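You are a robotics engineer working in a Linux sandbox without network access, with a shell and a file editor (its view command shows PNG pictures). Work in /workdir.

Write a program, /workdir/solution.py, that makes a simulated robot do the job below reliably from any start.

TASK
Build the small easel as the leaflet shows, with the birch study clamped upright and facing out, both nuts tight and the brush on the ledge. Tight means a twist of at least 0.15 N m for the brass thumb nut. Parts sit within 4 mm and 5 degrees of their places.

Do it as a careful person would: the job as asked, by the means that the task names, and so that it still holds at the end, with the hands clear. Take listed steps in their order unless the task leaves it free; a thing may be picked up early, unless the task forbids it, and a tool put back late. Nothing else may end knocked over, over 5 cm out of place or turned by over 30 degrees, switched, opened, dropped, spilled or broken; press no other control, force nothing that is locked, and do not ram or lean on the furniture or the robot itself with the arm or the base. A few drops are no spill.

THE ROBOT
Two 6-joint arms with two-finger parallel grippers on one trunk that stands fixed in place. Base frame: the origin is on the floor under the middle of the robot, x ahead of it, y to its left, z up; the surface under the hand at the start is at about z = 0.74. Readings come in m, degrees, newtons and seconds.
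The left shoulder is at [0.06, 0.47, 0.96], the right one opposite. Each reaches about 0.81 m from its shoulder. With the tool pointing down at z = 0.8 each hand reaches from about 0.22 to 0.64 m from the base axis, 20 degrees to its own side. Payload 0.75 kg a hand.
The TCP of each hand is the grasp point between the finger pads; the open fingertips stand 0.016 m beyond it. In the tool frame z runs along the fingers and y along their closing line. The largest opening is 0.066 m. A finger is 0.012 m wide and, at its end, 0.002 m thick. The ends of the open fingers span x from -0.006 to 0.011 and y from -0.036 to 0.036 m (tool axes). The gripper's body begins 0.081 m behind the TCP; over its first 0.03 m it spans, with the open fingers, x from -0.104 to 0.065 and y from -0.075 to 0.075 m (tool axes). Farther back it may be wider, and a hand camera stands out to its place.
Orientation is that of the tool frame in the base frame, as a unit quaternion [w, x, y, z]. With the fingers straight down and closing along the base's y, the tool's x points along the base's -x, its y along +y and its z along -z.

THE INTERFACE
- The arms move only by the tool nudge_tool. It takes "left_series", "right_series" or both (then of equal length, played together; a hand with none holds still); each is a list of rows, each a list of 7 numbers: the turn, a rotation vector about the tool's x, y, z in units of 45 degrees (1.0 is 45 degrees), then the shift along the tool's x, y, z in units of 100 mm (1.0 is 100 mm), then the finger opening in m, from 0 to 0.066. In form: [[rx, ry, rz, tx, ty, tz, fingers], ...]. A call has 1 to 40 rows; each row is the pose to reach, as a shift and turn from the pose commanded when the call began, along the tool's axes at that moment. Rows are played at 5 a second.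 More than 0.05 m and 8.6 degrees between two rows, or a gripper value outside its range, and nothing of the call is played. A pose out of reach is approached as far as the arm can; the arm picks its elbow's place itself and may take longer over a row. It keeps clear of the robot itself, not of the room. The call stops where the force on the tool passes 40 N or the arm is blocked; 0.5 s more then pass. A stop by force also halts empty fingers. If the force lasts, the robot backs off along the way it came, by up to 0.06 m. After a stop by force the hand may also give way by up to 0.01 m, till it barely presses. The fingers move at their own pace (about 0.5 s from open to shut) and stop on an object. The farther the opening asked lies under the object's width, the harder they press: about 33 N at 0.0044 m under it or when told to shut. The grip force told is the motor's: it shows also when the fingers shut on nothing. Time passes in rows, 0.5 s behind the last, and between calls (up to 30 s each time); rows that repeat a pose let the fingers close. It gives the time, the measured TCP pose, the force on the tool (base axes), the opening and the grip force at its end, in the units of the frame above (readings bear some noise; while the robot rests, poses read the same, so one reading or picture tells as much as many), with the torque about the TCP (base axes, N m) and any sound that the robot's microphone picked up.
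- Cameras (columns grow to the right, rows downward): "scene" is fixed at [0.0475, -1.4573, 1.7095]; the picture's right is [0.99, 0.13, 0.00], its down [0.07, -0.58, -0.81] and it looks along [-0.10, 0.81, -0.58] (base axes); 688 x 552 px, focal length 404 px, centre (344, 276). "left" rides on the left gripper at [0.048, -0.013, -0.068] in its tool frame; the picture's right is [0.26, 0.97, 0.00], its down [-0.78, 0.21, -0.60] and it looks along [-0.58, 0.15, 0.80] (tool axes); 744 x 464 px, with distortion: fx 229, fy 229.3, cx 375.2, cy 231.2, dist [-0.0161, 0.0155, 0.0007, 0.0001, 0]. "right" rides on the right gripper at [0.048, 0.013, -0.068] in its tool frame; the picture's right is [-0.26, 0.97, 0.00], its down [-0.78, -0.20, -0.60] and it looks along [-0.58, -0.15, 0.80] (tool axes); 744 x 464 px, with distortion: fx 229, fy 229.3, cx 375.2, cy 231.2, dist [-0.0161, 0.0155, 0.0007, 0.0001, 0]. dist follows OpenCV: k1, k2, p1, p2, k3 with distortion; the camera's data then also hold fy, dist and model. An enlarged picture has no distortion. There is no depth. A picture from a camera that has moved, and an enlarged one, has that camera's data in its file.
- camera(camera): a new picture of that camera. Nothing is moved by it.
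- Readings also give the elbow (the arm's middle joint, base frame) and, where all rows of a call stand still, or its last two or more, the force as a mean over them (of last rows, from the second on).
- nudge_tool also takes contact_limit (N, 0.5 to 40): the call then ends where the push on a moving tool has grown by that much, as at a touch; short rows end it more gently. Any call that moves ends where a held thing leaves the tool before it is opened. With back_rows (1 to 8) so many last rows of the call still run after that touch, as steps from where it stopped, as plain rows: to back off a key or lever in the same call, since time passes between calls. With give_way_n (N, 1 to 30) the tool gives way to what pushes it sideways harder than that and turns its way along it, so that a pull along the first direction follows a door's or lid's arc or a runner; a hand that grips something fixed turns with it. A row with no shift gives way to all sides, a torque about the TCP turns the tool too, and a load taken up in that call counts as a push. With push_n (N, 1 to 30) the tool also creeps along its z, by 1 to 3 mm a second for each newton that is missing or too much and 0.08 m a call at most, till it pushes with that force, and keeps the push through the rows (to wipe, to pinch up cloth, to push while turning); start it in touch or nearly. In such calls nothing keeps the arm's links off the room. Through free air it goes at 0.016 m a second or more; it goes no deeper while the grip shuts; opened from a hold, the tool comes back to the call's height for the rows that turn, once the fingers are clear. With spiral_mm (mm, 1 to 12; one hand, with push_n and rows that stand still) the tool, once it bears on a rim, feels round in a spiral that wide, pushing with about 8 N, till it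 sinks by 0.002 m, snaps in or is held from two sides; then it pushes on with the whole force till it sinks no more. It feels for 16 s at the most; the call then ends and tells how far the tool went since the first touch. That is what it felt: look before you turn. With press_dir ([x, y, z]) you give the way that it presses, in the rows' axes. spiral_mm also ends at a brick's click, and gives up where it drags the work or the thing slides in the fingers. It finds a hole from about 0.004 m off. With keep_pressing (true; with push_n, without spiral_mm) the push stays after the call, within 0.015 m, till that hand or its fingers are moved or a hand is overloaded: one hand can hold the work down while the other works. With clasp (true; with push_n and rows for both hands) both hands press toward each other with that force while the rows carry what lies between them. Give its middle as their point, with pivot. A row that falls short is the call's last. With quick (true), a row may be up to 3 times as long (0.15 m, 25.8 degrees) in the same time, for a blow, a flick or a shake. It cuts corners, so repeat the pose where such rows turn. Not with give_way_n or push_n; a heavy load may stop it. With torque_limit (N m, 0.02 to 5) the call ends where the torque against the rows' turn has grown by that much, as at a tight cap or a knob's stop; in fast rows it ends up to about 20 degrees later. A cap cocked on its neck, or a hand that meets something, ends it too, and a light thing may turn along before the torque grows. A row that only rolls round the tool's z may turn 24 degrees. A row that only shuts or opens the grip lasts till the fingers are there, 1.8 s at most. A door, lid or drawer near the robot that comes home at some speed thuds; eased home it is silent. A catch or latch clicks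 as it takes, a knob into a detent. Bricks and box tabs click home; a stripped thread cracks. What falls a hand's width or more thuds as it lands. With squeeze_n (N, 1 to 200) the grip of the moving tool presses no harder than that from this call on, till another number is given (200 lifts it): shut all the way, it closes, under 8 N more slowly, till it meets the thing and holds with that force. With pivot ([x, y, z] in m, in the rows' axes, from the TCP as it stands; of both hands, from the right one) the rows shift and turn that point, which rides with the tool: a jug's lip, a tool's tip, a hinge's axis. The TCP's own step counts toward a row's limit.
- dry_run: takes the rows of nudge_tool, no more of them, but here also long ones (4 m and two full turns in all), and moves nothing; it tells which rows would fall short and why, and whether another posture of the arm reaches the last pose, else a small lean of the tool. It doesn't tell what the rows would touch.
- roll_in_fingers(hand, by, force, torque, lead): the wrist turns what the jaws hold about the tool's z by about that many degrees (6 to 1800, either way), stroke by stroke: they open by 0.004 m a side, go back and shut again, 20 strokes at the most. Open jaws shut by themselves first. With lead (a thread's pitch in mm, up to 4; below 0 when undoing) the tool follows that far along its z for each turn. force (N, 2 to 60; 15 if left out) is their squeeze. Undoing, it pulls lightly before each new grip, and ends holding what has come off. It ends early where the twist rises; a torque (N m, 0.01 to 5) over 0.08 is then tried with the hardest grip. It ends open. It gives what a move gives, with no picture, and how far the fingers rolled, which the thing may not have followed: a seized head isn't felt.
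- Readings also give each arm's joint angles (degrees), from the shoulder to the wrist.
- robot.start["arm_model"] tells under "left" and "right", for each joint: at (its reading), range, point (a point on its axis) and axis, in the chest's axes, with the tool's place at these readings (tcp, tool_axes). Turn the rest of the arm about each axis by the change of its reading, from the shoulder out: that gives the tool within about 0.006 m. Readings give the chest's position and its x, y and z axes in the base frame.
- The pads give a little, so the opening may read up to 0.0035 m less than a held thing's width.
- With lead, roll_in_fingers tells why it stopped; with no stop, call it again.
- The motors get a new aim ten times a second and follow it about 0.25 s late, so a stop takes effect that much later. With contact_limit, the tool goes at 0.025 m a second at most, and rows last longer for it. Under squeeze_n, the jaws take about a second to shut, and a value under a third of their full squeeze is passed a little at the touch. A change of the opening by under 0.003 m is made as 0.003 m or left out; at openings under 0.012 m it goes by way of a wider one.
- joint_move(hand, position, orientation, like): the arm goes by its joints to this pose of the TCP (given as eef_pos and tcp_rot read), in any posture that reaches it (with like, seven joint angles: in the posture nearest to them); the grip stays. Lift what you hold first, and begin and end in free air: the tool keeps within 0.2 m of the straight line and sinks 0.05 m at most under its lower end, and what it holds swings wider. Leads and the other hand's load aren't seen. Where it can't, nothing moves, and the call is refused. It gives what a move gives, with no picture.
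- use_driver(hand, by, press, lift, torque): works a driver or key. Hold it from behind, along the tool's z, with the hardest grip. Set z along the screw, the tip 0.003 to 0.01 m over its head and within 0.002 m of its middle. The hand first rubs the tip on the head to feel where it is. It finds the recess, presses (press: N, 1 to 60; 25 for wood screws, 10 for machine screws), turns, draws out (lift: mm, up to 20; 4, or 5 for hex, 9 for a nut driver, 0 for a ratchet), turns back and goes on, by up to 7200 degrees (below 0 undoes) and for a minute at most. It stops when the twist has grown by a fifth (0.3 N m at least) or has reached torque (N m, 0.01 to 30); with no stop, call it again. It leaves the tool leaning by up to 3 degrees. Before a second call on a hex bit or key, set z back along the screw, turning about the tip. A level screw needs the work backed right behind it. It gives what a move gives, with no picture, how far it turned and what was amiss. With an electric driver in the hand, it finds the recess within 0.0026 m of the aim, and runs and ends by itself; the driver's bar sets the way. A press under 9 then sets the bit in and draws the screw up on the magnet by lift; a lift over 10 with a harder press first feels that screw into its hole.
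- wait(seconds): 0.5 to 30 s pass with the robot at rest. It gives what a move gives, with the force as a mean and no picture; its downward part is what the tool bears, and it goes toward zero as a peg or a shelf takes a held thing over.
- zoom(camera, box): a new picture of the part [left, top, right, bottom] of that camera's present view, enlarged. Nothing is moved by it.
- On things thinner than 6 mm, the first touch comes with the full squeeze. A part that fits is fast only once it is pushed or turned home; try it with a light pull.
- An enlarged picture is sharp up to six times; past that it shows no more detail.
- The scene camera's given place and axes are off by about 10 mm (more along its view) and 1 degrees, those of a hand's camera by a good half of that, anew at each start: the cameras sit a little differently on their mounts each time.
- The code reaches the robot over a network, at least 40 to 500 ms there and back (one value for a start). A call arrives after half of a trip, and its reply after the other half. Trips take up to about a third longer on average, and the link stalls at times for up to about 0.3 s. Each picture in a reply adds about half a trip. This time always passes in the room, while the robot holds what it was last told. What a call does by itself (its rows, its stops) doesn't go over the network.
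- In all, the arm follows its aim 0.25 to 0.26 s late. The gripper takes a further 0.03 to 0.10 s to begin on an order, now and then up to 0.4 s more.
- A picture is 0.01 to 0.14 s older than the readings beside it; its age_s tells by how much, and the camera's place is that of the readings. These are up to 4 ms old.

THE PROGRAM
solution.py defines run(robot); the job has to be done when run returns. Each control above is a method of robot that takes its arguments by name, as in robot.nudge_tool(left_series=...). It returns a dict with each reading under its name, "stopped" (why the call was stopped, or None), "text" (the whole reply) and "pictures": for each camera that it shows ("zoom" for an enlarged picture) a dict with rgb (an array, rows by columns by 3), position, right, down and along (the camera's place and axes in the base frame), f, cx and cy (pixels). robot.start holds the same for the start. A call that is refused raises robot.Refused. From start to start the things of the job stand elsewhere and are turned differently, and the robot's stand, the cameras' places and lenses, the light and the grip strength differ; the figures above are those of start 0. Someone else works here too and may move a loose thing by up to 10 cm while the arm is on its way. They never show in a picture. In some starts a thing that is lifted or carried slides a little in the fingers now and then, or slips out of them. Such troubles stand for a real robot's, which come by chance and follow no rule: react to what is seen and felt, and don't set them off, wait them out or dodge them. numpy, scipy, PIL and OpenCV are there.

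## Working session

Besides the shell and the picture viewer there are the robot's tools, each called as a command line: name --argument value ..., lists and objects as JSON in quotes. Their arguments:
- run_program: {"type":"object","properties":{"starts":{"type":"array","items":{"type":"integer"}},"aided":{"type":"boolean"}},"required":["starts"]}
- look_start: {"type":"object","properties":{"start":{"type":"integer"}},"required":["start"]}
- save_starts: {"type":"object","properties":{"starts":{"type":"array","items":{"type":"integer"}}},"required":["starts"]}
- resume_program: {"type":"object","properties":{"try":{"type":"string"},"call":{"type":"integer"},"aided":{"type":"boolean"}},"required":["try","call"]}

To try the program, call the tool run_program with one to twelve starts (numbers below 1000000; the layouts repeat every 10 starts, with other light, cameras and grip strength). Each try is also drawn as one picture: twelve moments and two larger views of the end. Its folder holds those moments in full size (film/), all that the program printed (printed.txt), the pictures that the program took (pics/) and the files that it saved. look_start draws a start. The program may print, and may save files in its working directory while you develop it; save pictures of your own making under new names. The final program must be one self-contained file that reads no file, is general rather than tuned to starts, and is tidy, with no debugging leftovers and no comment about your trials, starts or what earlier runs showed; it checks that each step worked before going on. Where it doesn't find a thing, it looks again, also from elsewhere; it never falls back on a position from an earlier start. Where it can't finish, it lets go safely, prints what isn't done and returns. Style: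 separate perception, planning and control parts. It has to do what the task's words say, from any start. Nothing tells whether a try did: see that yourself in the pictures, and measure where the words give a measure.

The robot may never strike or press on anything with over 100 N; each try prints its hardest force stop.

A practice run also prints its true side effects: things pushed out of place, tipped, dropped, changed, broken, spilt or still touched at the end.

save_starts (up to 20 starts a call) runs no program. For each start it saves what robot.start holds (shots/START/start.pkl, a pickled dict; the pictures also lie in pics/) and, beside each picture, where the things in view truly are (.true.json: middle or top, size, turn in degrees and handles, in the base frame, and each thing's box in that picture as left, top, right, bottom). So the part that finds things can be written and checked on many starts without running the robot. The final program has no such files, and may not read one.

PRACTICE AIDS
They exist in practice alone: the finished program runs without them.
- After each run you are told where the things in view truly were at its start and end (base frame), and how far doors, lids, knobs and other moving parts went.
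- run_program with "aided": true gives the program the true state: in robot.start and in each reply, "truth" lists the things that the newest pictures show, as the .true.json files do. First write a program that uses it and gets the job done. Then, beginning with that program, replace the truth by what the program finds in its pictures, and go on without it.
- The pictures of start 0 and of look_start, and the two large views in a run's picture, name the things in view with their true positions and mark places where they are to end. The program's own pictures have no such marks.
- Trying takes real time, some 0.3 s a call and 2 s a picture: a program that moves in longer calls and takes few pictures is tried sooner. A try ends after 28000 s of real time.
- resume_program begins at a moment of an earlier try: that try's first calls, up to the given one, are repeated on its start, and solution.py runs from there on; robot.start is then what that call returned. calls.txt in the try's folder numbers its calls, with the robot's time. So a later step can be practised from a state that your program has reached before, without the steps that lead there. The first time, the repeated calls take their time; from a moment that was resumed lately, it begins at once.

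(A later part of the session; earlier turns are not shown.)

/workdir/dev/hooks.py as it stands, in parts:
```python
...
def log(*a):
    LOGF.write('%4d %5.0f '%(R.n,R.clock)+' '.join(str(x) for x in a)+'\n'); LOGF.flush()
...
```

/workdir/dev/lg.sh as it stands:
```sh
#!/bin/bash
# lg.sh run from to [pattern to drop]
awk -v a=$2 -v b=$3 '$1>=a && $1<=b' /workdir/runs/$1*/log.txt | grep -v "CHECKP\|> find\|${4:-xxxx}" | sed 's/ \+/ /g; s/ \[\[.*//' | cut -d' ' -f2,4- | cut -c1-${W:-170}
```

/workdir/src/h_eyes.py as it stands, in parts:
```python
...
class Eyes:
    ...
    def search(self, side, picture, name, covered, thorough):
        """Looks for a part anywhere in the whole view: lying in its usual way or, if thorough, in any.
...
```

```bash
cd /workdir && cat src/p_job.py src/o_seating.py
```

```text
# ============================================================================
# THE JOB
# ============================================================================


class Job(Handling):
    def __init__(self, robot):
        super().__init__(robot)
        self.tight = set()

    # ---- trying till it works

    @contextlib.contextmanager
    def attempt(self, action):
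        """Tells the planner whether an action worked."""
        self.planner.setbacks[action] += 1
        yield
        self.planner.setbacks.clear()

    def recover(self):
        """Frees the hands that carry nothing, and makes sure of where the easel stands and how the other hands hold their parts."""
        for side, arm in self.arms.items():
            name = self.tracker.held(side)
            if name and not arm.holds():
                self.tracker.forget(name)
            if arm.fingers == 0 and not self.tracker.held(side):
                self.let_go(side)
        if self.tracker.knows("base") and not (any(self.sight(side, "base") for side in SIDES) or self.visit("base")):
            self.tracker.forget("base")
        self.find(["base"])
        for side in filter(self.tracker.held, SIDES):
            with contextlib.suppress(Trouble):
                self.check_hold(side, self.tracker.held(side))

    def persist(self, what, done, step, tries=24):
        troubled, searches = False, 0
        for _ in range(tries):
            try:
                if troubled:
                    self.recover()
                troubled = False
                if done():
                    return
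                step()
            except (Trouble, self.robot.Refused) as trouble:
                troubled, searches = True, searches + isinstance(trouble, Missing)
                if searches > 3:
                    raise
                print("Trying again:", trouble)
        if troubled or not done():
            raise Trouble(what)

    # ---- fitting parts

    def seat(self, side, name, step):
        tracker, seating = self.tracker, Seating(self, name, step.place)
        self.planner.tried[name].append(seating.tool(0))
        seating.run()
        if kind(name) == "nut":
            tracker.attach(name, "base")
            return
        self.let_go(side)
        tracker.add(name, "base", inv(tracker.place("base")) @ seating.place(0), shape_of(name).spread(1.5, 1.2))
        if not [watcher for watcher in SIDES if self.sight(watcher, name)] or self.planner.progress(name) != "seated":
            self.locate(name)
        if self.planner.progress(name) != "seated":
            tracker.attach(name, "room")
            raise Trouble(f"the {name} does not sit in its place")

    def advance(self, name, steps=None):
        """Takes one step with a part towards its seat."""
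        self.find(["base", name])
        held, progress = self.tracker.parent[name] in SIDES, self.planner.progress(name)
        if progress == "seated" and not held:
            return self.tracker.attach(name, "base")
        plan = self.planner.next_step(name, steps) if held else self.planner.first_step(name, steps)
        if not plan:
            self.planner.setbacks["no way"] += 1
            if not held:
                self.locate(name)
                self.eyes.rest(name)
            raise Trouble(f"there is no way to handle the {name}")
        side, grasp, step = plan
        with self.attempt(step.action if held else "pick up"):
            if held:
                {"seat": self.seat, "hand over": self.hand_over, "lay": self.lay}[step.action](side, name, step)
            else:
                (self.take if progress == "entered" else self.pick_up)(side, name, grasp)

    def fitted(self, name):
        return self.tracker.parent.get(name) == "base"

    def fit(self, name):
        self.eyes.doubt(name)
        self.persist(f"the {name} is not fitted", lambda: self.fitted(name), lambda: self.advance(name))

    def screw_on(self, name):
        def step():
            if not any(map(self.tracker.held, SIDES)):
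                self.easel_to_station(1.6)
            if self.fitted(name):
                Screwing(self, name).run()
                self.tight.add(name)
            else:
                self.advance(name)

        self.persist(f"the {name} is not tight", lambda: name in self.tight, step, 28)

    def make_handy(self, name):
        """Moves a nut that the finished frame would put out of reach."""
        later, lane = self.planner.foresee()

        def allowed(places, gap=0.025):
            clear = Obstacles([(SHAPES["base"], place) for place in lane[::3]]).gaps_of(shape_of(name), places) > gap
            return clear & later.handy(name, places)

        def done():
            place = self.tracker.parent.get(name) == "room" and self.tracker.place(name)
            return np.any(place) and place[2, 2] > 0.97 and allowed(place[None], 0.005)[0]

        steps = functools.partial(self.planner.lay_aside, allowed=allowed), *self.planner.ways_down()
        with contextlib.suppress(Trouble):
            if not done():
                self.locate(name)
        with contextlib.suppress(Trouble):
            self.persist(f"the {name} is not put by", done, lambda: self.advance(name, steps), 8)
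        self.put_down()

    def put_down(self):
        """Lays down what the hands hold."""
        for name in filter(None, [self.tracker.held(side) for side in SIDES]):
            self.persist(f"the {name} cannot be put down", lambda: self.tracker.parent.get(name) not in SIDES,
                         lambda: self.advance(name, self.planner.ways_down()), 5)

    # ---- dragging

    def drag(self, name, places, tolerance):
        """Drags a part through as many of some poses (in the axes of what bears it) as one grasp allows."""
        tracker = self.tracker
        bearer = tracker.parent[name]
        plan = self.planner.grasp_along(name, tracker.place(bearer) @ places)
        if not plan:
            self.planner.setbacks["no way"] += 1
            raise Trouble(f"there is no way to drag the {name}")
        side, grasp, count = plan
        with self.attempt("drag"):
            self.close_on(side, name, grasp)
            self.watch_drag(side, name, grasp, tracker.place(bearer) @ places[:count])
            dragging = Dragging(self, side, name)
            dragging.along(places[:count], tolerance)
            self.let_go(side)
            dragging.inspect()

    def watch_drag(self, side, name, grasp, places):
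        """Brings the other hand's camera to where it sees a part being dragged through some poses, well out of its way."""
        tracker, ahead = self.tracker, places[::-2]
        tools, focus = ahead @ grasp.poses[0], middle_of(name, places[len(places) // 2]) + 0.05 * EZ * (name == "base")
        coming = [(shape_of(part), place @ tracker.between(name, part)[0]) for place in ahead for part in (name, *tracker.children(name))]
        if not any(self.watch(OTHER[side], focus, ["base", "study"], [*tools, tools[0] @ shift(z=-STAND_OFF)], coming,
                              distances=(0.25, 0.45), elevations=(20, 65), gap=gap) for gap in (2 * VIEW_GAP, VIEW_GAP)):
            self.park(OTHER[side])

    def mark_home(self):
        """Notes where the easel stands before anything is dragged."""
        self.tracker.add("home", "base", np.eye(4), spread(0.01, 0.01))
        self.tracker.attach("home", "room")

    def centre_study(self, tolerance=0.0018):
        """Slides the study along the ledge till it is in front of the mast. Till its leading edge has passed
        the far upright, it is held off the posts by a turn about the near one. With each try, it is content with being further off."""
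        tracker, seat, pivot = self.tracker, SOCKETS @ FITTINGS_OF["study"].seats[0], shift(y=-POST_GAP)
        bounds = itertools.count(tolerance, 0.0002)

        def done():
            tracker.loosen("study", SHAPES["study"].spread((0.5, 2, 0.3), 0.3))
            if not self.visit("study"):
                raise Trouble("the study is not seen")
            return abs(tracker.local["study"][1, 3]) < min(next(bounds), 0.0034)

        def step():
            offset = tracker.local["study"][1, 3]
            ways = np.linspace(offset, 0, 2 + int(abs(offset) / 0.0028))[1:]
            held_off = seat @ pivot @ rz(1.1) @ inv(pivot)
            self.drag("study", np.array([(held_off if y < -0.01 else seat @ ry(1.7)) @ shift(y=y) for y in ways]), 0.0012)

        self.persist("the study is not in the middle", done, step, 8)

    def easel_to_station(self, content=0.4):
        """Drags the easel to where an arm can get right above its studs, or as near as the board allows.
        With each try, it is content with more strain."""
        tracker, planner, bounds = self.tracker, self.planner, itertools.count(content, 0.35)

        def done():
            cost = planner.nut_costs(tracker.place("base")[None])[0]
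            return cost < next(bounds) or cost < 5 and len(planner.lane(tracker.place("home"), planner.nut_costs)) < 3

        def step():
            lane = planner.lane(tracker.place("home"), planner.nut_costs)
            self.drag("base", lane[len(lane) > 1:], 0.006)

        self.persist("the studs are out of reach", done, step, 8)

    def easel_home(self):
        """Drags the easel back to where it stood. With each try, it is content with being further off."""
        tracker, bounds = self.tracker, itertools.count(0.001, 0.003)

        def done():
            far, turned = apart(tracker.place("base"), tracker.place("home"))
            return far < max(next(bounds), 0.004) and turned < 4.5

        def step():
            home = tracker.place("home")
            lane = self.planner.lane(home, lambda places: 500 * np.linalg.norm((places - home)[:, :3, 3], axis=1))
            self.drag("base", lane[len(lane) > 1:], 0.0025)

        if tracker.knows("home"):
            self.persist("the easel is not back in its place", done, step, 8)

    def try_to(self, step, *arguments):
        """Does a step on which the later ones do not depend."""
        try:
            step(*arguments)
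        except Trouble as trouble:
            print("Not done:", trouble)
            self.recover()

    # ---- the order of things

    def prepare(self):
        for side in SIDES:
            self.calibrate(side)
        for side in SIDES:
            self.eyes.survey(side, [])
        self.find(["base", *LOOSE_PARTS])

    def withdraw(self):
        for side in SIDES + SIDES[:1]:
            self.park(side)

    def steps(self):
        yield self.prepare
        for name in NUTS:
            yield functools.partial(self.make_handy, name)
        for name in FRAME:
            yield functools.partial(self.fit, name)
            if name == "study":
                yield self.mark_home
                yield self.centre_study
        yield self.easel_to_station
        for name in NUTS:
            yield functools.partial(self.screw_on, name)
        yield functools.partial(self.try_to, self.easel_home)
        yield functools.partial(self.try_to, self.centre_study, 0.0026)
        yield functools.partial(self.fit, "brush")
        yield self.withdraw

    def give_up(self):
        """Leaves things as safe and tidy as it can, and tells what is missing."""
        for step in (self.recover, self.put_down, self.easel_home, self.withdraw):
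            with contextlib.suppress(Trouble, self.robot.Refused):
                step()
        missing = [name for name in (*FRAME, "brush") if not self.fitted(name)] + [name for name in NUTS if name not in self.tight]
        print("Not in place or not tight:", ", ".join(missing) or "nothing")


def run(robot):
    job = Job(robot)
    try:
        for step in job.steps():
            step()
    except (Trouble, robot.Refused) as trouble:
        print("Not done:", trouble)
        job.give_up()
# ============================================================================
# CONTROL 3: seating a part on the easel, with the other hand's camera watching
# ============================================================================


class Seating:
    """One attempt to lower a held part onto its seat."""

    def __init__(self, handling, name, place):
        self.handling, self.tracker, self.planner, self.name = handling, handling.tracker, handling.planner, name
        self.side, self.fitting = self.tracker.parent[name], FITTINGS_OF[kind(name)]
        self.arm, self.seat = handling.arms[self.side], inv(self.tracker.place("base")) @ place
        self.tips = np.outer(self.fitting.tips, EY)
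        self.guides, self.views = sorted({guide for gate in self.fitting.gates for guide in self.guides_at(gate)}), []

    def guides_at(self, height):
        return self.planner.posts(self.name, self.seat, height) or ["ledge" if self.tracker.parent.get("ledge") == "base" else "base"]

    def place(self, height):
        return self.planner.over_seat(self.name, self.seat, height)

    def tool(self, height):
        return self.place(height) @ inv(self.tracker.local[self.name])

    def offsets(self):
        return self.planner.offsets(self.name, self.seat)

    def height(self):
        return self.offsets()[:, 2].mean()

    def astray(self):
        """How far the part is off its way down, and by how much it is turned."""
        return np.abs(self.offsets()[:, :2]).max(), apart(self.tracker.place(self.name), self.place(0))[1]

    def doubt(self):
        """How uncertain it is where the part is across its way down."""
        across, deviations = (inv(self.planner.easel()) @ self.tracker.place(self.name))[:2, :3], []
        slopes = [across @ np.c_[np.eye(3), -skew(point)] for point in (*self.tips, self.tips.mean(axis=0))]
        for guide in self.guides_at(self.height()):
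            covariance = self.tracker.belief(guide, self.name)[1]
            deviations.append(min(np.linalg.eigvalsh(slope @ covariance @ slope.T)[-1] for slope in slopes) ** 0.5)
        return max(deviations)

    def new_view(self, height):
        """Brings the other hand's camera to a new view of the tips at about this height."""
        watcher, top = OTHER[self.side], self.fitting.top
        busy = [self.tool(level) for level in np.linspace(0, top, 2 + int(top / 0.04))] + [self.tool(0) @ shift(z=-STAND_OFF)]
        near = 0.09 + 0.8 * np.ptp(self.fitting.tips)
        self.handling.watch(watcher, self.place(height)[:3, 3], [self.name] + self.guides, busy, distances=(near, 0.32), used=self.views)
        self.views.append(self.tracker.place(watcher + " camera")[:3, 3])

    def inspect(self, touched=(), wide=False):
        """Measures the part and what guides it with both cameras. Tells whether the part was seen."""
        eyes, names, touched = self.handling.eyes, self.guides + [self.name], set(touched)
        margin = np.array(list(itertools.product((-1, 1), repeat=3))) * (0.07 if wide else 0.04)
        around = (apply(self.tracker.place(self.name), self.tips)[:, None] + margin).reshape(-1, 3)
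        seen = eyes.look(self.side, names, np.vstack([eyes.whole(self.name), around]), touched)
        seen |= eyes.look(OTHER[self.side], names, np.vstack([eyes.whole(self.name), around]) if wide else around, touched - seen)
        return self.name in seen

    def review(self, height):
        """Finds the part from a new view, as it may have slid in the fingers."""
        for _ in range(3):
            self.new_view(height)
            if self.inspect([self.name], wide=True):
                return
        raise Trouble(f"the {self.name} is not seen in the fingers")

    def line_up(self, height):
        """Holds the part right over its way down."""
        for attempt in range(7):
            tips, leeway = apply(self.tracker.local[self.name], np.vstack([self.tips, 0.05 * EZ])), self.fitting.leeway * (1 + 0.1 * attempt)
            if self.arm.settle(self.tool(height), 0.35 * leeway, tips, self.planner.easel()[:3, 2]) > BLOCKED:
                raise Trouble(f"something holds the {self.name} back")
            if not self.inspect():
                self.review(height)
            elif self.doubt() > 0.45 * leeway:
                self.new_view(height)
            elif self.astray()[0] + 1.2 * self.doubt() < leeway and self.astray()[1] < 1.2 + 0.2 * attempt:
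                return
        raise Trouble(f"the {self.name} cannot be lined up")

    def lower(self, height, beyond=0.0):
        """Lowers the part, which may rub, aiming at a height or beyond it. Tells whether it got there."""
        self.arm.line(self.tool(height - beyond), CREEP if self.height() - height < 0.03 else SLOW, free=False)
        self.inspect(["base", self.name, *self.guides])
        return self.height() < max(height, self.fitting.drop) + 0.0025

    def pass_gate(self, gate):
        """Lines the part up over a hole or a post and lowers it past that; from the last one in stages down to its seat."""
        fitting = self.fitting
        levels = [gate - 0.008] if gate > 0.015 else []
        if gate == fitting.gates[-1]:
            levels += list(np.linspace(fitting.drop - 0.003, gate - 0.008, 1 + int(gate / 0.035), endpoint=False)[::-1])
        self.line_up(gate + fitting.drop + 0.005)
        return all(self.lower(level) or self.lower(level, 0.002) for level in levels)

    def run(self):
        first = self.fitting.gates[0] + self.fitting.drop
        self.handling.make_way(self.side, [self.tool(0), self.tool(self.fitting.top), self.tool(0) @ shift(z=-STAND_OFF)])
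        if self.planner.progress(self.name) == "loose":
            self.handling.travel(self.side, [self.planner.approach(self.name) @ self.tool(0)])
        self.review(first)
        for _ in range(3):
            if all(map(self.pass_gate, self.fitting.gates)):
                return
            self.arm.line(self.tool(first + 0.012), free=False)
            self.review(first)
        raise Trouble(f"the {self.name} does not go down")
```

```bash
cd /workdir && python dev/v.py 048_start180 115 117 123 125 128 141 146 152 169 && cat dev/v.py | head -30 && cat dev/env.py
```

```text
9
"""v.py run n1 n2 ... -> pics/m.png"""
import sys,glob,cv2,numpy as np
d=glob.glob('/workdir/runs/'+sys.argv[1]+'*')[0]; fs=[]
for a in sys.argv[2:]:
    if '-' in a: lo,hi=map(int,a.split('-')); fs+=[f for f in sorted(glob.glob(d+'/v*.jpg')) if lo<=int(f[-8:-4])<=hi]
    else: fs.append(d+'/v%04d.jpg'%int(a))
ims=[cv2.resize(cv2.imread(f),(744,464)) for f in fs]; n=1 if len(ims)==1 else 2 if len(ims)<=6 else 3 if len(ims)<=12 else 4
while len(ims)%n: ims.append(ims[0]*0)
W=np.vstack([np.hstack(ims[k:k+n]) for k in range(0,len(ims),n)]); s=min(1,1750/W.shape[1])
cv2.imwrite('/workdir/pics/m.png',cv2.resize(W,None,fx=s,fy=s,interpolation=cv2.INTER_AREA)); print(len(fs))
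import pickle,time,json,sys,glob,os
for f in sorted(glob.glob('/workdir/src/*.py')): exec(compile(open(f).read(),f,'exec'))
exec(open('/workdir/dev/tools.py').read())
```

View /workdir/pics/m.png

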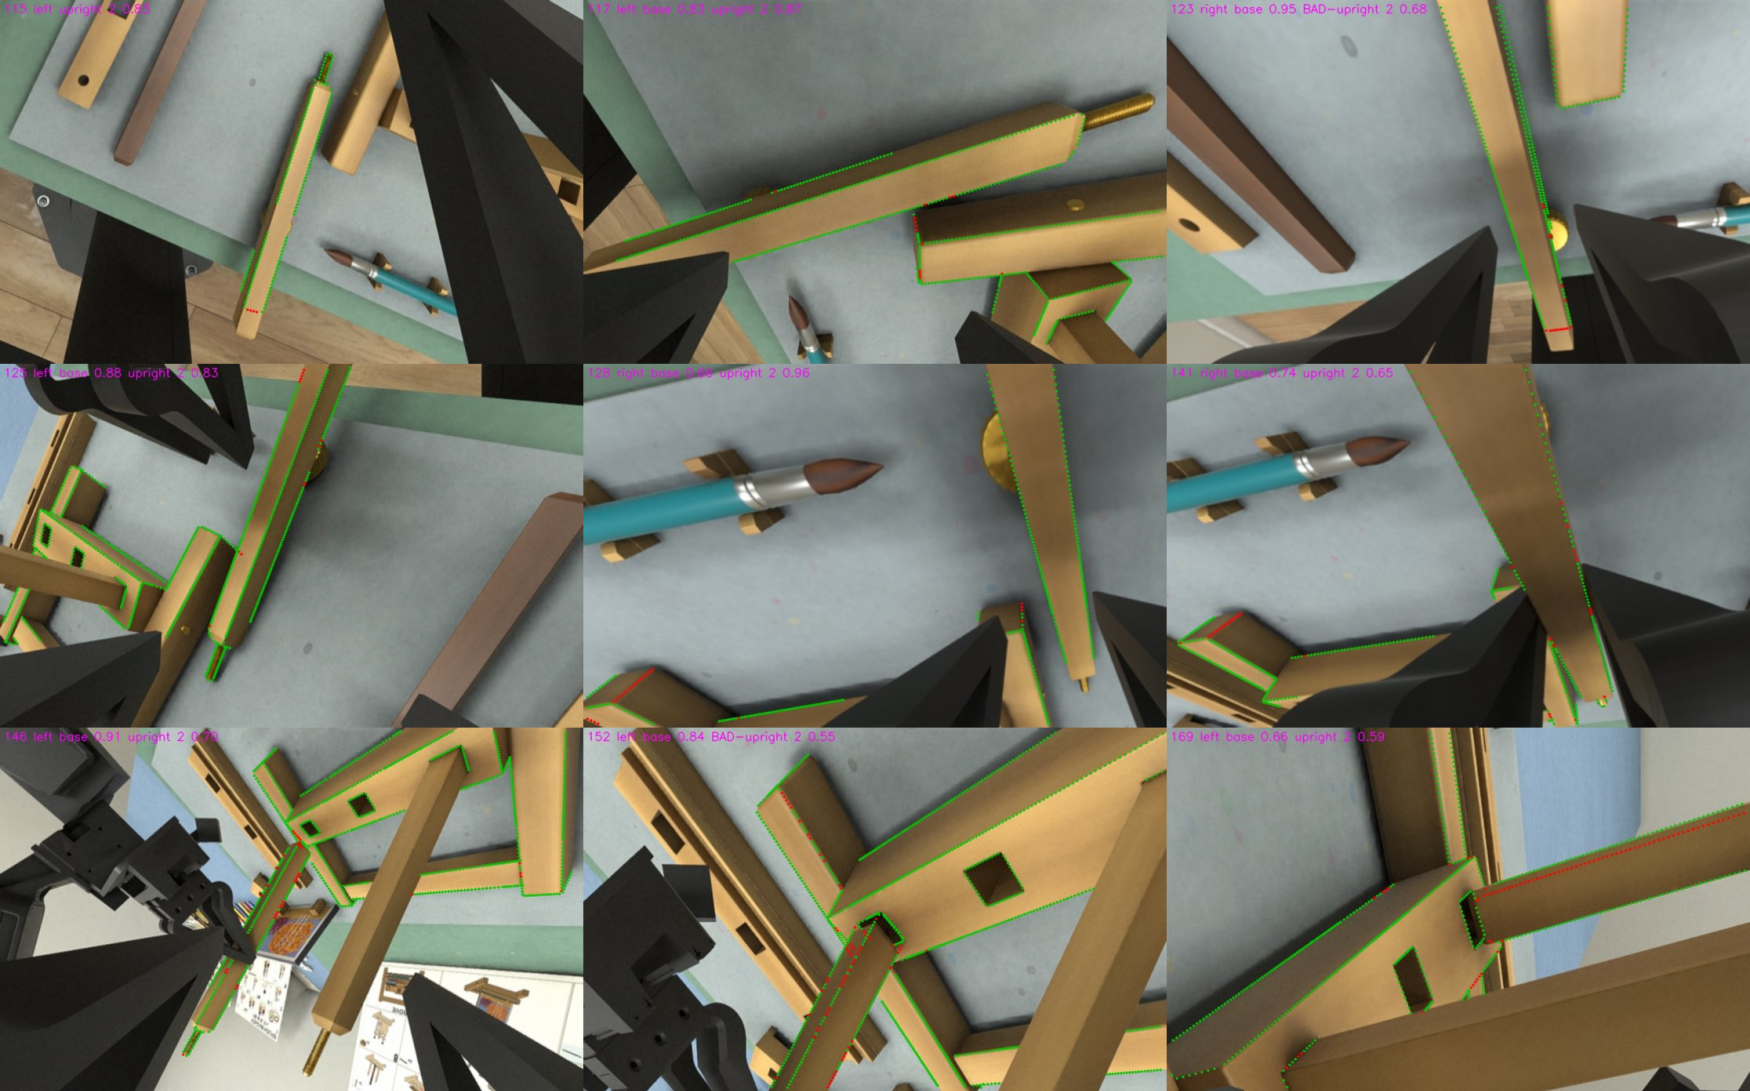

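```bash
cd /workdir && cat > /tmp/w.py <<'E'
import glob,re,collections
rows=collections.defaultdict(list)
for d in sorted(glob.glob('runs/04[1368]_start*')+glob.glob('runs/039_start*')):
    cur=None
    for l in open(d+'/log.txt'):
        m=re.search(r'> reach_for (\w+) (upright \d|mast) pinch\[(.*?)\] z\[(.*?)\] y\[(.*?)\]',l)
        if '> reach_for' in l: cur=m
        g=re.search(r'grip (\w+) 0\.0 -> ([\d.]+) ([\d.]+)',l)
        if g and cur and g.group(1)==cur.group(1):
            y=[abs(float(v)) for v in cur.group(5).split()]
            rows['y' if y[1]>0.5 else 'x'].append((float(g.group(2)),float(g.group(3)),d[5:])); cur=None
for k,v in rows.items():
    v.sort(); print(k,len(v),v[:12],v[-6:])
    print(collections.Counter(round(a*2)/2 for a,_,_ in v))
E
python /tmp/w.py; W=170 dev/lg.sh 048_start184 140 460 'move |grip ' | cut -c1-170 | head -150
```

```text
y 248 [(0.0, 23.8, '039_start102'), (15.0, 21.6, '048_start180'), (15.0, 21.7, '048_start180'), (15.0, 21.9, '048_start180'), (15.0, 22.0, '048_start180'), (15.0, 22.0, '048_start180'), (15.0, 22.0, '048_start180'), (15.0, 22.1, '048_start180'), (15.2, 21.7, '048_start180'), (15.2, 22.3, '048_start180'), (16.7, 28.1, '039_start116'), (16.7, 29.2, '039_start116')] [(17.2, 28.3, '043_start142'), (17.2, 28.4, '043_start142'), (17.3, 20.5, '043_start143'), (17.3, 20.6, '043_start143'), (17.3, 20.9, '043_start143'), (17.3, 20.9, '043_start143')]
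Counter({17.0: 217, 16.5: 17, 15.0: 9, 17.5: 4, 0.0: 1})
x 21 [(14.8, 27.7, '041_start123'), (14.8, 31.8, '048_start188'), (14.8, 32.7, '043_start148'), (14.8, 33.3, '043_start148'), (14.9, 30.4, '039_start102'), (14.9, 32.7, '041_start125'), (14.9, 32.8, '041_start124'), (14.9, 32.8, '043_start140'), (14.9, 32.8, '046_start166'), (14.9, 33.5, '048_start182'), (15.0, 20.0, '048_start185'), (15.0, 26.7, '039_start107')] [(15.0, 32.9, '043_start151'), (15.0, 33.9, '048_start198'), (15.1, 27.9, '046_start165'), (15.2, 22.7, '041_start121'), (15.2, 23.4, '039_start100'), (17.1, 22.0, '048_start180')]
Counter({15.0: 20, 17.0: 1})
140 see 140 left base 0.83/488 upright 2 0.69/198
140 * upright 2 offs [ 1.3 -0.6 0.2] turn [ 0.2 0.2 -0.2] doubt 2.47 pinch [ -0.4 -0.2 145.3] z [-28.4 -0.6 -49.8]
140 > let_go right
142 grip right 29.9 -> 29.9 0.0
143 move right 65mm contact err [-0.5 0.2 2.2] 0.4deg F [ 2.4 1.9 -2.2] w 29.9
144 see 144 left base 0.88/333 upright 2 0.83/263
145 see 145 right base 0.91/704 upright 2 0.68/102
145 = upright 1 [ 0.1 0.2 -1.5] [0.1 1.2 0.6]
145 = upright 2 [-0.7 -0.1 1.3] [ 0. -0.3 -0.5]
145 STEP 5
145 PLAN ledge [right,pinch[-13.8 0. 7.5] z[ 0. -0. -1.] y[1. 0. 0.],hand over 2.0] [ 68. 43. 68. -127. 54. -81.]
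145 > reach_for right ledge pinch[-13.8 0. 7.5] z[ 0. -0. -1.] y[1. 0. 0.]
147 move right 308mm err [ 0.8 -0.5 0.7] 0.8deg F [ 1.9 1.5 -1.2] w 29.9
148 grip right 66.0 -> 65.9 0.0
149 see 149 right ledge 0.92/583
150 move right 30mm err [ 0.1 0.4 -0.8] 0.3deg F [ 0.3 -0.2 2. ] w 65.9
151 see 151 right ledge 0.92/553
152 move right 19mm err [ 0.8 -0.5 0.1] 0.3deg F [-0.2 0.5 2.1] w 65.9
153 grip right 0.0 -> 57.2 33.1
154 move right 55mm err [-0.5 0.1 -0.5] 0.3deg F [-0.2 0. -3.5] w 57.2
155 see 155 right ledge 0.88/531
155 PLAN ledge [right,pinch[-14. 0.1 7.3] z[-0. -0. -1.] y[ 1. 0. -0.],hand over 1.7] [ 52. 8. 83. -14. 60. 143.]
155 > hand_over right ledge hand over 1.7
156 ! nudge_tool heard: thud | stopped in row 15 (right hand): the held thing left the tool; the commanded pose is now the measured one
156 > resume
158 move right 329mm STOPPED err [ 9.6 -5.9 -4.9] 0.2deg F [-0.1 -1.4 -0.7] w 0.0
158 TROUBLE the right arm was stopped on its way
159 > let_go right
161 grip right 8.0 -> 7.9 0.1
162 move right 50mm contact err [ 0.6 -0.3 0.6] 0.1deg F [ 1.7 0.2 -2.5] w 7.9
163 see 163 left base 0.79/719
164 grip left 66.0 -> 65.9 0.2
165 grip right 66.0 -> 65.9 0.0
166 move right 151mm err [ 0.3 -0.7 0.2] 0.3deg F [-3.7 -4.9 -2.1] w 65.9
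167 see 167 right base 0.85/240 board 0.98/155 clamp 0.75/54 nut 1 0.64/14 mast 0.96/86 rail 0.93/74 study 0.90/155
168 move right 45mm err [ 0.7 0.2 -1.3] 0.1deg F [-3.3 -2.5 -2.3] w 65.9
170 see 169 right base 0.85/181 board 0.99/139 clamp 0.70/37 brush 0.74/21 nut 1 0.69/17 nut 2 0.67/13 mast 1.00/119 rail 0.94/60
172 move right 53mm err [-1. 0.1 0.1] 0.1deg F [4.8 5.9 1.8] w 65.9
174 see 173 right base 0.86/167 board 0.98/123 clamp 0.79/46 brush 0.85/22 nut 1 0.65/15 mast 1.00/122 rail 0.93/88 study 0.58/27
176 move right 69mm err [-0.2 -1.3 -0.6] 0.1deg F [4.3 4.7 1.8] w 65.9
177 see 177 right base 0.87/180 board 0.97/65 clamp 0.79/53 mast 1.00/29 rail 0.93/80 study 0.90/189
177 > park left
178 move left 464mm err [0.7 0.1 0.2] 0.2deg F [ 2.9 -0.3 1.4] w 65.9
179 move right 114mm err [ 0.5 -0.6 -1.3] 0.3deg F [0.2 0.4 1.4] w 65.9
181 see 180 right base 0.83/249 board 0.97/261 brush 1.00/40 mast 0.88/30 study 0.94/72
183 move right 80mm err [0.2 0.1 0.3] 0.1deg F [-0.3 0.1 -2.5] w 65.9
185 see 184 right base 0.81/199 board 0.99/172 clamp 0.79/64 brush 0.78/29 study 0.77/59
187 move left 224mm err [ 0.1 1.4 -0. ] 0.3deg F [-4. 3.1 -1.6] w 65.9
189 see 188 left base 0.83/33/s0.23 board 0.88/248 brush 0.97/21 nut 1 0.62/27 nut 2 0.75/24 mast 0.99/112 rail 0.83/118
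191 move right 225mm err [ 0.3 -0.1 1. ] 0.1deg F [-6.9 -2.3 -1.5] w 65.9
193 see 192 right base 0.84/264 board 0.96/177 clamp 0.80/74 brush 0.79/30 nut 2 0.72/17 mast 1.00/26 study 0.87/214
196 move left 56mm err [0.6 0.8 0.7] 0.3deg F [ 4.6 -4.1 0.4] w 65.9
198 see 197 left base 0.86/197 board 0.84/172 clamp 0.83/12 brush 0.85/19 mast 0.75/80 rail 0.81/91 study 0.73/25
202 move right 137mm err [-0.4 -1.1 -3. ] 0.6deg F [4.6 2.6 0.7] w 65.9
203 see 203 right base 0.89/225 board 0.99/197 clamp 0.94/49 nut 1 0.61/16 nut 2 0.63/13 mast 0.99/128 rail 0.84/73 study 0.88/162
204 move left 42mm err [1.1 0.4 0.9] 0.2deg F [ 0.9 -0.1 1.1] w 65.9
206 see 205 left base 0.84/221 board 0.83/243 clamp 0.64/17 brush 1.00/21 mast 0.97/85 rail 0.78/109 study 0.75/68
210 move right 329mm err [0.7 0.6 0.7] 0.2deg F [ 3.9 1.3 -0.1] w 65.9
212 see 211 right base 0.58/20 board 1.00/95 clamp 0.74/64 brush 0.84/28 study 0.92/143
213 move left 211mm err [ 0.4 -0.2 0.7] 0.3deg F [-3.8 2. -1. ] w 65.9
215 see 214 left base 0.84/235 board 0.93/208 clamp 0.65/26 brush 0.63/29 mast 0.94/103 rail 0.93/74 study 0.78/62
219 move right 26mm err [-0.4 0.2 0.2] 0.1deg F [ 3.1 0.4 -0.2] w 65.9
221 see 220 right base 0.92/25 board 0.99/112 clamp 0.81/61 study 0.88/273
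223 move left 136mm err [-0.1 -0.3 3.9] 0.6deg F [ 1.4 -1.8 -0.7] w 65.9
225 see 224 left base 0.87/228 board 0.85/132 brush 0.81/30 nut 2 0.67/18 mast 0.84/67 rail 0.87/73
227 move right 160mm err [ 0.8 -0. -0.5] 0.2deg F [-0.8 -0.8 -3. ] w 65.9
229 see 228 right base 0.86/234 board 0.97/171 brush 0.90/26 mast 0.95/50 study 0.63/14
232 TROUBLE cannot find: ledge
233 see 233 left base 0.91/748
234 move left 85mm err [-0.3 0.1 0.4] 0.3deg F [ 3.4 -2.6 0.6] w 65.9
236 see 235 left base 0.78/257 board 0.90/161 brush 0.75/21 mast 0.94/123 rail 0.93/92 study 0.82/60
238 move right 158mm err [-0.8 -0.9 -1.3] 0.5deg F [-0.5 -0.6 0.8] w 65.9
240 see 239 right base 0.88/292 board 0.98/157 clamp 0.82/85 brush 0.89/26 nut 2 0.62/14 study 0.87/232
241 move left 130mm err [-0.2 0.2 0.5] 0.2deg F [-3.8 6. -2.8] w 65.9
243 see 242 left base 0.80/215 board 0.98/141 clamp 0.70/53 brush 0.74/28 nut 1 0.62/13 mast 1.00/104 rail 0.93/74 study 0.85/102
245 move right 81mm err [ 0.1 -0.5 -1.4] 0.2deg F [-4.4 -3. -1. ] w 65.9
247 see 246 right base 0.88/217 board 0.94/202 clamp 0.94/72 brush 0.80/21 mast 1.00/60 rail 0.92/34 study 0.87/172
249 move left 258mm err [-1. -0.1 0.6] 0.2deg F [ 4.3 -3. 0.9] w 65.9
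251 see 250 left base 0.84/315 board 0.83/202 brush 0.72/42 BAD-nut 2 0.52/11 mast 0.80/88 rail 0.96/115
252 move right 52mm err [ 0.8 -0.4 -0.1] 0.3deg F [5. 2.3 0.2] w 65.9
254 see 253 right base 0.84/148 board 0.97/171 clamp 0.84/68 brush 0.93/21 mast 1.00/35 study 0.86/218
258 move left 68mm err [ 0.8 0. -0.2] 0.1deg F [-2.6 2.6 -1.2] w 65.9
259 see 259 left base 0.87/138 board 0.87/189 mast 0.76/109 rail 0.79/74 study 0.81/51
260 move right 11mm err [-1.3 0.2 -0.4] 0.3deg F [-0.9 -0.3 1.1] w 65.9
262 see 261 right base 0.83/235 board 0.95/129/s0.10 clamp 0.87/41 brush 0.90/26 study 0.89/124
266 move left 80mm err [ 1.3 -1.1 -0.5] 0.3deg F [-3.6 2.1 -1.3] w 65.9
268 see 267 left base 0.79/185 board 0.88/217 clamp 0.68/61 mast 0.84/115 rail 0.85/96 study 0.91/98
272 move left 145mm err [0.7 0.4 1.5] 0.1deg F [ 5.4 -1.8 1.1] w 65.9
274 see 273 left base 0.86/252 board 0.95/192 clamp 0.74/20 brush 0.92/29 nut 1 0.67/11 nut 2 0.62/12 mast 0.76/90 rail 0.93/46 study 0.78/162
278 move right 162mm err [ 1.1 -0.1 2.3] 0.4deg F [-2. -2.2 -0.3] w 65.9
280 see 279 right base 0.79/190 board 0.97/142 clamp 0.97/21 brush 0.74/33 nut 1 0.60/18 nut 2 0.69/13 mast 0.99/41 rail 1.00/21 study 0.92/246
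283 move right 210mm err [ 0.4 -0.7 0.6] 0.1deg F [2. 2.7 0.1] w 65.9
285 see 284 right base 0.68/35 board 0.96/124 clamp 0.80/78 brush 0.86/30 study 0.89/257
289 move left 109mm err [ 0.2 -0.4 -0.9] 0.2deg F [ 4. -2.2 -0.4] w 65.9
291 see 290 left base 0.88/207 board 0.80/243/s0.18 clamp 0.72/23 brush 0.83/17 mast 0.80/127 rail 0.91/116 study 0.73/64
295 move left 73mm err [0.6 0.2 0.1] 0.1deg F [ 0.8 -0.2 0.8] w 65.9
297 see 296 left base 0.85/125 board 0.87/234 brush 0.92/24 nut 1 0.64/18 nut 2 0.76/15 mast 0.77/114 rail 0.92/135
302 move right 204mm err [-1.6 -0.1 -2.2] 0.5deg F [ 1.8 1.9 -0.7] w 65.9
304 see 303 right base 0.84/225 board 0.99/193 clamp 0.87/61 nut 1 0.61/18 nut 2 0.71/14 mast 1.00/102 rail 0.93/71 study 0.85/103
306 move left 83mm err [ 0.2 0.2 -0.6] 0.1deg F [ 0.3 -0.4 0.7] w 65.9
308 see 307 left board 0.89/176 BAD-nut 2 0.63/12 mast 0.85/131 rail 0.91/90
308 TROUBLE cannot find: ledge
310 see 310 right base 0.91/472
311 move right 146mm err [ 0.6 -0. 1.2] 0.3deg F [-6.2 -4.6 -1.8] w 65.9
312 see 312 right base 0.77/289 board 0.97/151 clamp 0.87/56 nut 1 0.66/13 nut 2 0.76/14 mast 1.00/128 rail 1.00/15 study 0.93/224
313 move left 119mm err [-0.3 -0.2 -1.1] 0.3deg F [-4.8 4.1 -2.4] w 65.9
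315 see 314 left base 0.83/253 board 0.87/182 brush 0.99/28 mast 1.00/155 rail 0.95/120 study 0.84/69
317 move left 180mm err [-0.4 0.3 -0.4] 0.1deg F [ 4.2 -3. -0.2] w 65.9
318 see 318 left base 0.80/18 board 0.88/219 brush 0.92/22 BAD-nut 1 0.59/23 nut 2 0.74/22 mast 0.70/150 rail 0.81/108
319 move right 136mm err [ 0.5 -0. 0.9] 0.1deg F [-5.5 -0.8 -1. ] w 65.9
321 see 320 right base 0.84/225 board 0.99/121 clamp 0.96/61 brush 0.62/28 nut 2 0.75/14 study 0.92/161
324 move left 280mm err [ 0.7 -0.9 2.3] 0.5deg F [-1.8 2.5 -0.5] w 65.9
325 see 325 left base 0.83/226 board 0.97/192 clamp 0.75/49 brush 0.65/30 mast 1.00/117 rail 0.87/78 study 0.80/97
326 move left 299mm err [0. 0.5 0.3] 0.2deg F [ 3.1 -2. -0.2] w 65.9
328 see 327 left base 0.82/127 board 0.84/222 clamp 0.84/16 brush 0.95/13 nut 1 0.66/16 nut 2 0.67/12 mast 0.67/127 rail 0.92/93 study 0.76/28
330 move right 83mm err [-0.7 0.2 0. ] 0.2deg F [6.4 2.3 2. ] w 65.9
331 see 331 right base 0.91/192 board 0.97/182 clamp 0.76/46 nut 1 0.64/16 nut 2 0.63/13 mast 1.00/108 rail 0.86/86 study 0.87/165
332 move left 129mm err [ 0.5 -0.6 -0.5] 0.3deg F [-0.8 -0.2 1.2] w 65.9
334 see 333 left base 0.83/214 board 0.72/163 clamp 0.75/43 brush 0.96/25 mast 0.70/91 rail 0.79/85 study 0.84/68
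337 move right 119mm err [-1.1 -0.6 -1. ] 0.5deg F [ 0.7 1.6 -1.1] w 65.9
339 see 338 right base 0.73/15 board 0.98/134 clamp 0.74/54 brush 0.64/13 study 0.91/189
341 move left 76mm err [ 0.5 -0.7 0.9] 0.2deg F [ 2.4 -4.6 0.6] w 65.9
343 see 342 left base 0.84/256 board 0.63/190 brush 0.99/29 mast 0.61/48 rail 0.82/92
347 move left 152mm err [ 0.8 -0.7 0.2] 0.2deg F [-4. 1.2 -1.8] w 65.9
349 see 348 left board 0.93/225 brush 0.84/19 nut 1 0.57/22 nut 2 0.81/20 mast 0.87/148 rail 0.92/109
352 move right 74mm err [-0.8 -0.8 0.4] 0.4deg F [-3.8 -2.6 0.6] w 65.9
354 see 353 right base 0.95/103 board 0.96/150 clamp 0.74/83 study 0.89/332
356 move left 100mm err [-0.4 -0.3 0.2] 0.2deg F [-2.8 4.5 -1.8] w 65.9
358 see 357 left base 0.84/245 board 0.82/228 brush 1.00/24 mast 0.99/91 rail 0.83/115 study 0.80/41
361 move right 78mm err [-0. 0.4 -0.1] 0.1deg F [ 4.1 3.1 -0.2] w 65.9
363 see 362 right base 0.78/24 board 0.95/126 clamp 0.80/55 brush 0.63/19 study 0.95/176
364 move left 133mm err [ 0.9 -0.7 0.7] 0.1deg F [ 0.4 -1.6 -2.1] w 65.9
366 see 365 left base 0.78/215 board 0.84/214 clamp 0.77/23 brush 0.85/17 nut 1 0.71/12 mast 0.74/109 rail 0.93/134 study 0.86/34
370 move right 77mm err [ 0.2 -0.1 -0.5] 0.4deg F [-0.2 -0.3 1.8] w 65.9
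372 see 371 right base 0.92/34 board 0.97/215 clamp 0.82/74 study 0.88/321
373 TROUBLE cannot find: ledge
374 see 374 left base 0.87/552
376 move right 231mm err [0.3 0.2 0.7] 0.1deg F [-5.5 -3.2 -2.3] w 65.9
377 see 377 right base 0.81/269 board 0.98/145 clamp 0.89/47 brush 0.70/16 nut 2 0.76/14 mast 0.98/54 study 0.95/195
378 move left 69mm err [ 0.4 0.4 -0.1] 0.1deg F [-3.3 6.1 -1.6] w 65.9
380 see 379 left base 0.86/227 board 0.85/189 clamp 0.84/19 brush 0.92/25 nut 1 0.87/14 nut 2 0.64/13 mast 0.82/115 rail 0.92/102 study 0.80/40
382 move right 91mm err [-0.4 1. 2.5] 0.2deg F [-6.8 -1.5 -1.2] w 65.9
384 see 383 right base 0.83/218 board 0.98/169 clamp 0.94/36 brush 0.67/33 nut 1 0.76/15 nut 2 0.59/12 mast 1.00/69 rail 0.78/20 study 0.91/214
385 move right 243mm err [-0.2 0.5 -0. ] 0.2deg F [4.3 1.8 0.3] w 65.9
386 see 386 right base 0.91/28 board 0.99/215 clamp 0.73/56 brush 0.94/40 study 0.88/181
387 move left 68mm err [ 0.6 0.3 -0.2] 0.1deg F [ 3.1 -4.3 1.2] w 65.9
388 see 388 left base 0.86/334 board 0.85/162 nut 1 0.71/14 BAD-nut 2 0.57/16 mast 0.75/94 rail 0.83/73
389 move right 60mm err [ 0.1 -0. -0.6] 0.2deg F [ 0.7 -0.6 1.8] w 65.9
391 see 390 right base 0.66/28 board 0.98/196 clamp 0.86/106 brush 0.90/30 study 0.93/352
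392 move left 133mm err [-0.3 -0.8 1.4] 0.3deg F [-5.6 3. -0.6] w 65.9
```

```bash
cd /workdir && W=150 dev/lg.sh 048_start184 392 500 'move |base 0.* board' | cut -c1-150 | head -70; ls runs/048_start184/v0{16,17,18,39,40,41,42,43}*.jpg | xargs -n1 basename | tr '\n' ' '
```

```text
392 move left 133mm err [-0.3 -0.8 1.4] 0.3deg F [-5.6 3. -0.6] w 65.9
394 see 393 left base 0.86/154 board 0.86/238 brush 0.92/22 nut 1 0.58/26 nut 2 0.83/22 mast 1.00/114 rail 0.88/132
396 move right 125mm err [-0.1 0.5 -1.1] 0.1deg F [ 0.4 0.4 -1.8] w 65.9
397 see 397 right base 0.96/139 board 0.96/127 clamp 0.88/67 study 0.87/309
398 move left 71mm err [ 1.4 -0.8 1. ] 0.6deg F [ 0.7 -0.2 0.6] w 65.9
400 see 399 left base 0.88/137 board 0.88/210 brush 0.80/29 nut 1 0.57/31 nut 2 0.77/26 mast 0.99/159 rail 0.94/120
403 move right 252mm err [-0.3 0.5 -0.3] 0.1deg F [ 0.9 -0.5 1.8] w 65.9
405 see 404 right base 0.86/357 board 1.00/217 clamp 0.72/59 brush 0.84/20
405 see 405 right ledge 0.74/343
405 PLAN ledge [right,pinch[-13.8 35. 7.5] z[ 0. -0.1 1. ] y[-1. 0. 0.],hand over 4.0] [ 42. 22. 47. 44. 72. 112.]
405 > reach_for right ledge pinch[-13.8 35. 7.5] z[ 0. -0.1 1. ] y[-1. 0. 0.]
406 move right 177mm err [1.1 0.7 0.3] 0.3deg F [0.5 0.1 1.3] w 65.9
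406 grip right 66.0 -> 65.9 0.0
407 see 407 right base 0.82/318 ledge 0.68/307
408 move right 29mm err [-0.4 -0.6 0.2] 0.2deg F [-2.1 -2.4 1.8] w 65.9
409 see 409 right base 0.82/270 ledge 0.64/298
410 move right 21mm err [-0.4 0. 0.9] 0.1deg F [-2.6 -2.8 1.5] w 65.9
411 grip right 0.0 -> 58.0 33.1
412 move right 55mm err [-0.4 -1. -1.5] 0.4deg F [ 0.4 0.7 -3.6] w 58.0
413 see 413 right base 0.91/92 ledge 0.61/280
413 PLAN ledge [right,pinch[-13.5 35. 7.8] z[ 0. -0.1 1. ] y[-1. 0. 0.],hand over 2.8] [ 40. 17. 117. 125. 39. 39.]
413 > hand_over right ledge hand over 2.8
415 move right 148mm err [-0.3 0.6 -1.5] 0.5deg F [ 3.6 1.7 -3.1] w 57.6
416 see 416 right base 0.92/74 ledge 0.65/272
416 > reach_for left ledge pinch[-13.8 70. 7.5] z[ 0. -0.8 -0.6] y[-1. -0. 0.]
417 move left 188mm err [-0.1 0.5 5. ] 0.2deg F [-1.1 0.9 -2.3] w 65.9
417 grip left 66.0 -> 65.9 0.1
418 move left 5mm err [ 0.2 0.2 -0.5] 0.2deg F [ 1.6 -0.1 1.7] w 65.9
419 see 419 left base 0.81/147 BAD-ledge 0.43/685
420 move left 30mm err [0.3 0.2 1.5] 0.2deg F [ 0. 0.2 -0.1] w 65.9
421 see 421 left base 0.82/123 BAD-ledge 0.41/673
422 move left 31mm err [ 0.3 0.5 -2.6] 0.3deg F [ 1.4 -1.2 1.6] w 65.9
423 move left 3mm err [ 0.3 -0.6 1.7] 0.2deg F [ 0.1 -0.2 -2. ] w 65.9
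424 see 424 left base 0.83/102 BAD-ledge 0.41/637/s0.23
425 move left 20mm err [ 0.4 -0.5 1. ] 0.2deg F [0.8 0. 3. ] w 65.9
426 grip left 0.0 -> 57.6 32.8
426 > let_go right
428 grip right 66.0 -> 65.9 0.1
429 move right 50mm contact err [ 0.2 0. -0.3] 0.2deg F [ 2.1 2.7 -1.4] w 65.9
430 see 430 left base 0.84/97 BAD-ledge 0.34/573/s0.21
430 > watch right [ 0.4 -0. 0.9] [ledge]
431 move right 85mm err [-0.2 0.6 -0.5] 0.3deg F [-1.8 -0.2 3. ] w 65.9
432 see 432 right base 1.00/59 ledge 0.76/488
432 PLAN ledge [left,pinch[-14.3 70.7 4.5] z[ 0. -0.8 -0.6] y[-1. -0. -0.1],seat 1.5] [-30. 47. 84. -73. 50. -74.]
434 move left 144mm err [-0.9 -0.5 -1.3] 0.2deg F [ 6.2 -3.8 -1.5] w 57.6
434 > watch right [ 0.5 -0. 1. ] [ledge,upright 1,upright 2]
435 move right 201mm err [ 0.9 -1.3 -1.2] 0.3deg F [ 0.6 1. -2.6] w 65.9
436 see 436 left base 0.94/56 BAD-ledge 0.53/490
437 see 437 right base 0.94/188 upright 1 0.79/114 upright 2 0.79/272 BAD-ledge 0.55/456/s0.16
437 * ledge offs [ -6.9 0.2 225.7 -3.7 0.2 226. ] turn [-0.1 0. 0.1] doubt 1.28 pinch [-14.4 70.7 4.4] z [ 2. -45.8 -34.3]
437 > watch right [ 0.5 -0. 1. ] [ledge,upright 1,upright 2]
438 move right 142mm err [-0.1 -0. 0.5] 0.3deg F [-0.8 -3. -0.8] w 65.9
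439 see 439 left base 0.91/57 BAD-ledge 0.53/494
440 see 440 right base 0.89/327 upright 1 0.79/136 upright 2 0.71/220 BAD-ledge 0.53/615
440 * ledge offs [ -7.5 1.4 228.4 -3.8 1.4 229.2] turn [-0.3 -0.1 0.2] doubt 1.15 pinch [-14.4 70.8 4.4] z [ 2. -45.8 -34.3]
440 > watch right [ 0.5 -0. 1. ] [ledge,upright 1,upright 2]
441 move right 43mm err [ 0.4 -0.4 -0.7] 0.2deg F [-0.2 -4.4 -0.3] w 65.9
442 see 442 left base 0.88/58 BAD-ledge 0.53/486
443 see 443 right base 0.86/245 upright 1 0.68/122 upright 2 0.63/96 BAD-ledge 0.57/192/s0.02
443 * ledge offs [ -7.3 2. 230. -4.1 2. 231.1] turn [-0.4 -0.2 0.1] doubt 0.94 pinch [-14.4 70.7 4.4] z [ 2. -45.8 -34.3]
443 TROUBLE the ledge is not seen in the fingers
445 see 445 left base 0.85/133
446 see 446 left base 0.86/80 BAD-ledge 0.54/571
446 > watch right [ 0.5 -0. 1. ] [ledge]
447 move right 71mm err [ 0.3 -0.9 0.1] 0.2deg F [-3. -7. -1.8] w 65.9
448 see 448 right base 0.83/263 BAD-ledge 0.50/655
448 > watch right [ 0.5 -0. 1. ] [ledge]
449 move right 78mm err [-0.3 -0.4 4.5] 0.4deg F [-0.7 -0.8 -3.1] w 65.9
450 see 450 right base 0.82/292 BAD-ledge 0.52/756/s0.25
450 > watch right [ 0.5 -0. 1. ] [ledge]
v0163.jpg v0167.jpg v0169.jpg v0170.jpg v0171.jpg v0173.jpg v0174.jpg v0175.jpg v0177.jpg v0180.jpg v0181.jpg v0182.jpg v0184.jpg v0185.jpg v0186.jpg v0188.jpg v0189.jpg v0390.jpg v0391.jpg v0393.jpg v0394.jpg v0395.jpg v0397.jpg v0399.jpg v0400.jpg v0401.jpg v0404.jpg v0405.jpg v0407.jpg v0409.jpg v0413.jpg v0416.jpg v0419.jpg v0421.jpg v0424.jpg v0430.jpg v0432.jpg v0436.jpg v0437.jpg v0439.jpg 
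```

```bash
cd /workdir && python dev/v.py 048_start184 167 170 171 174 175 182 186 404 405 407 419 432
```

```text
12
```

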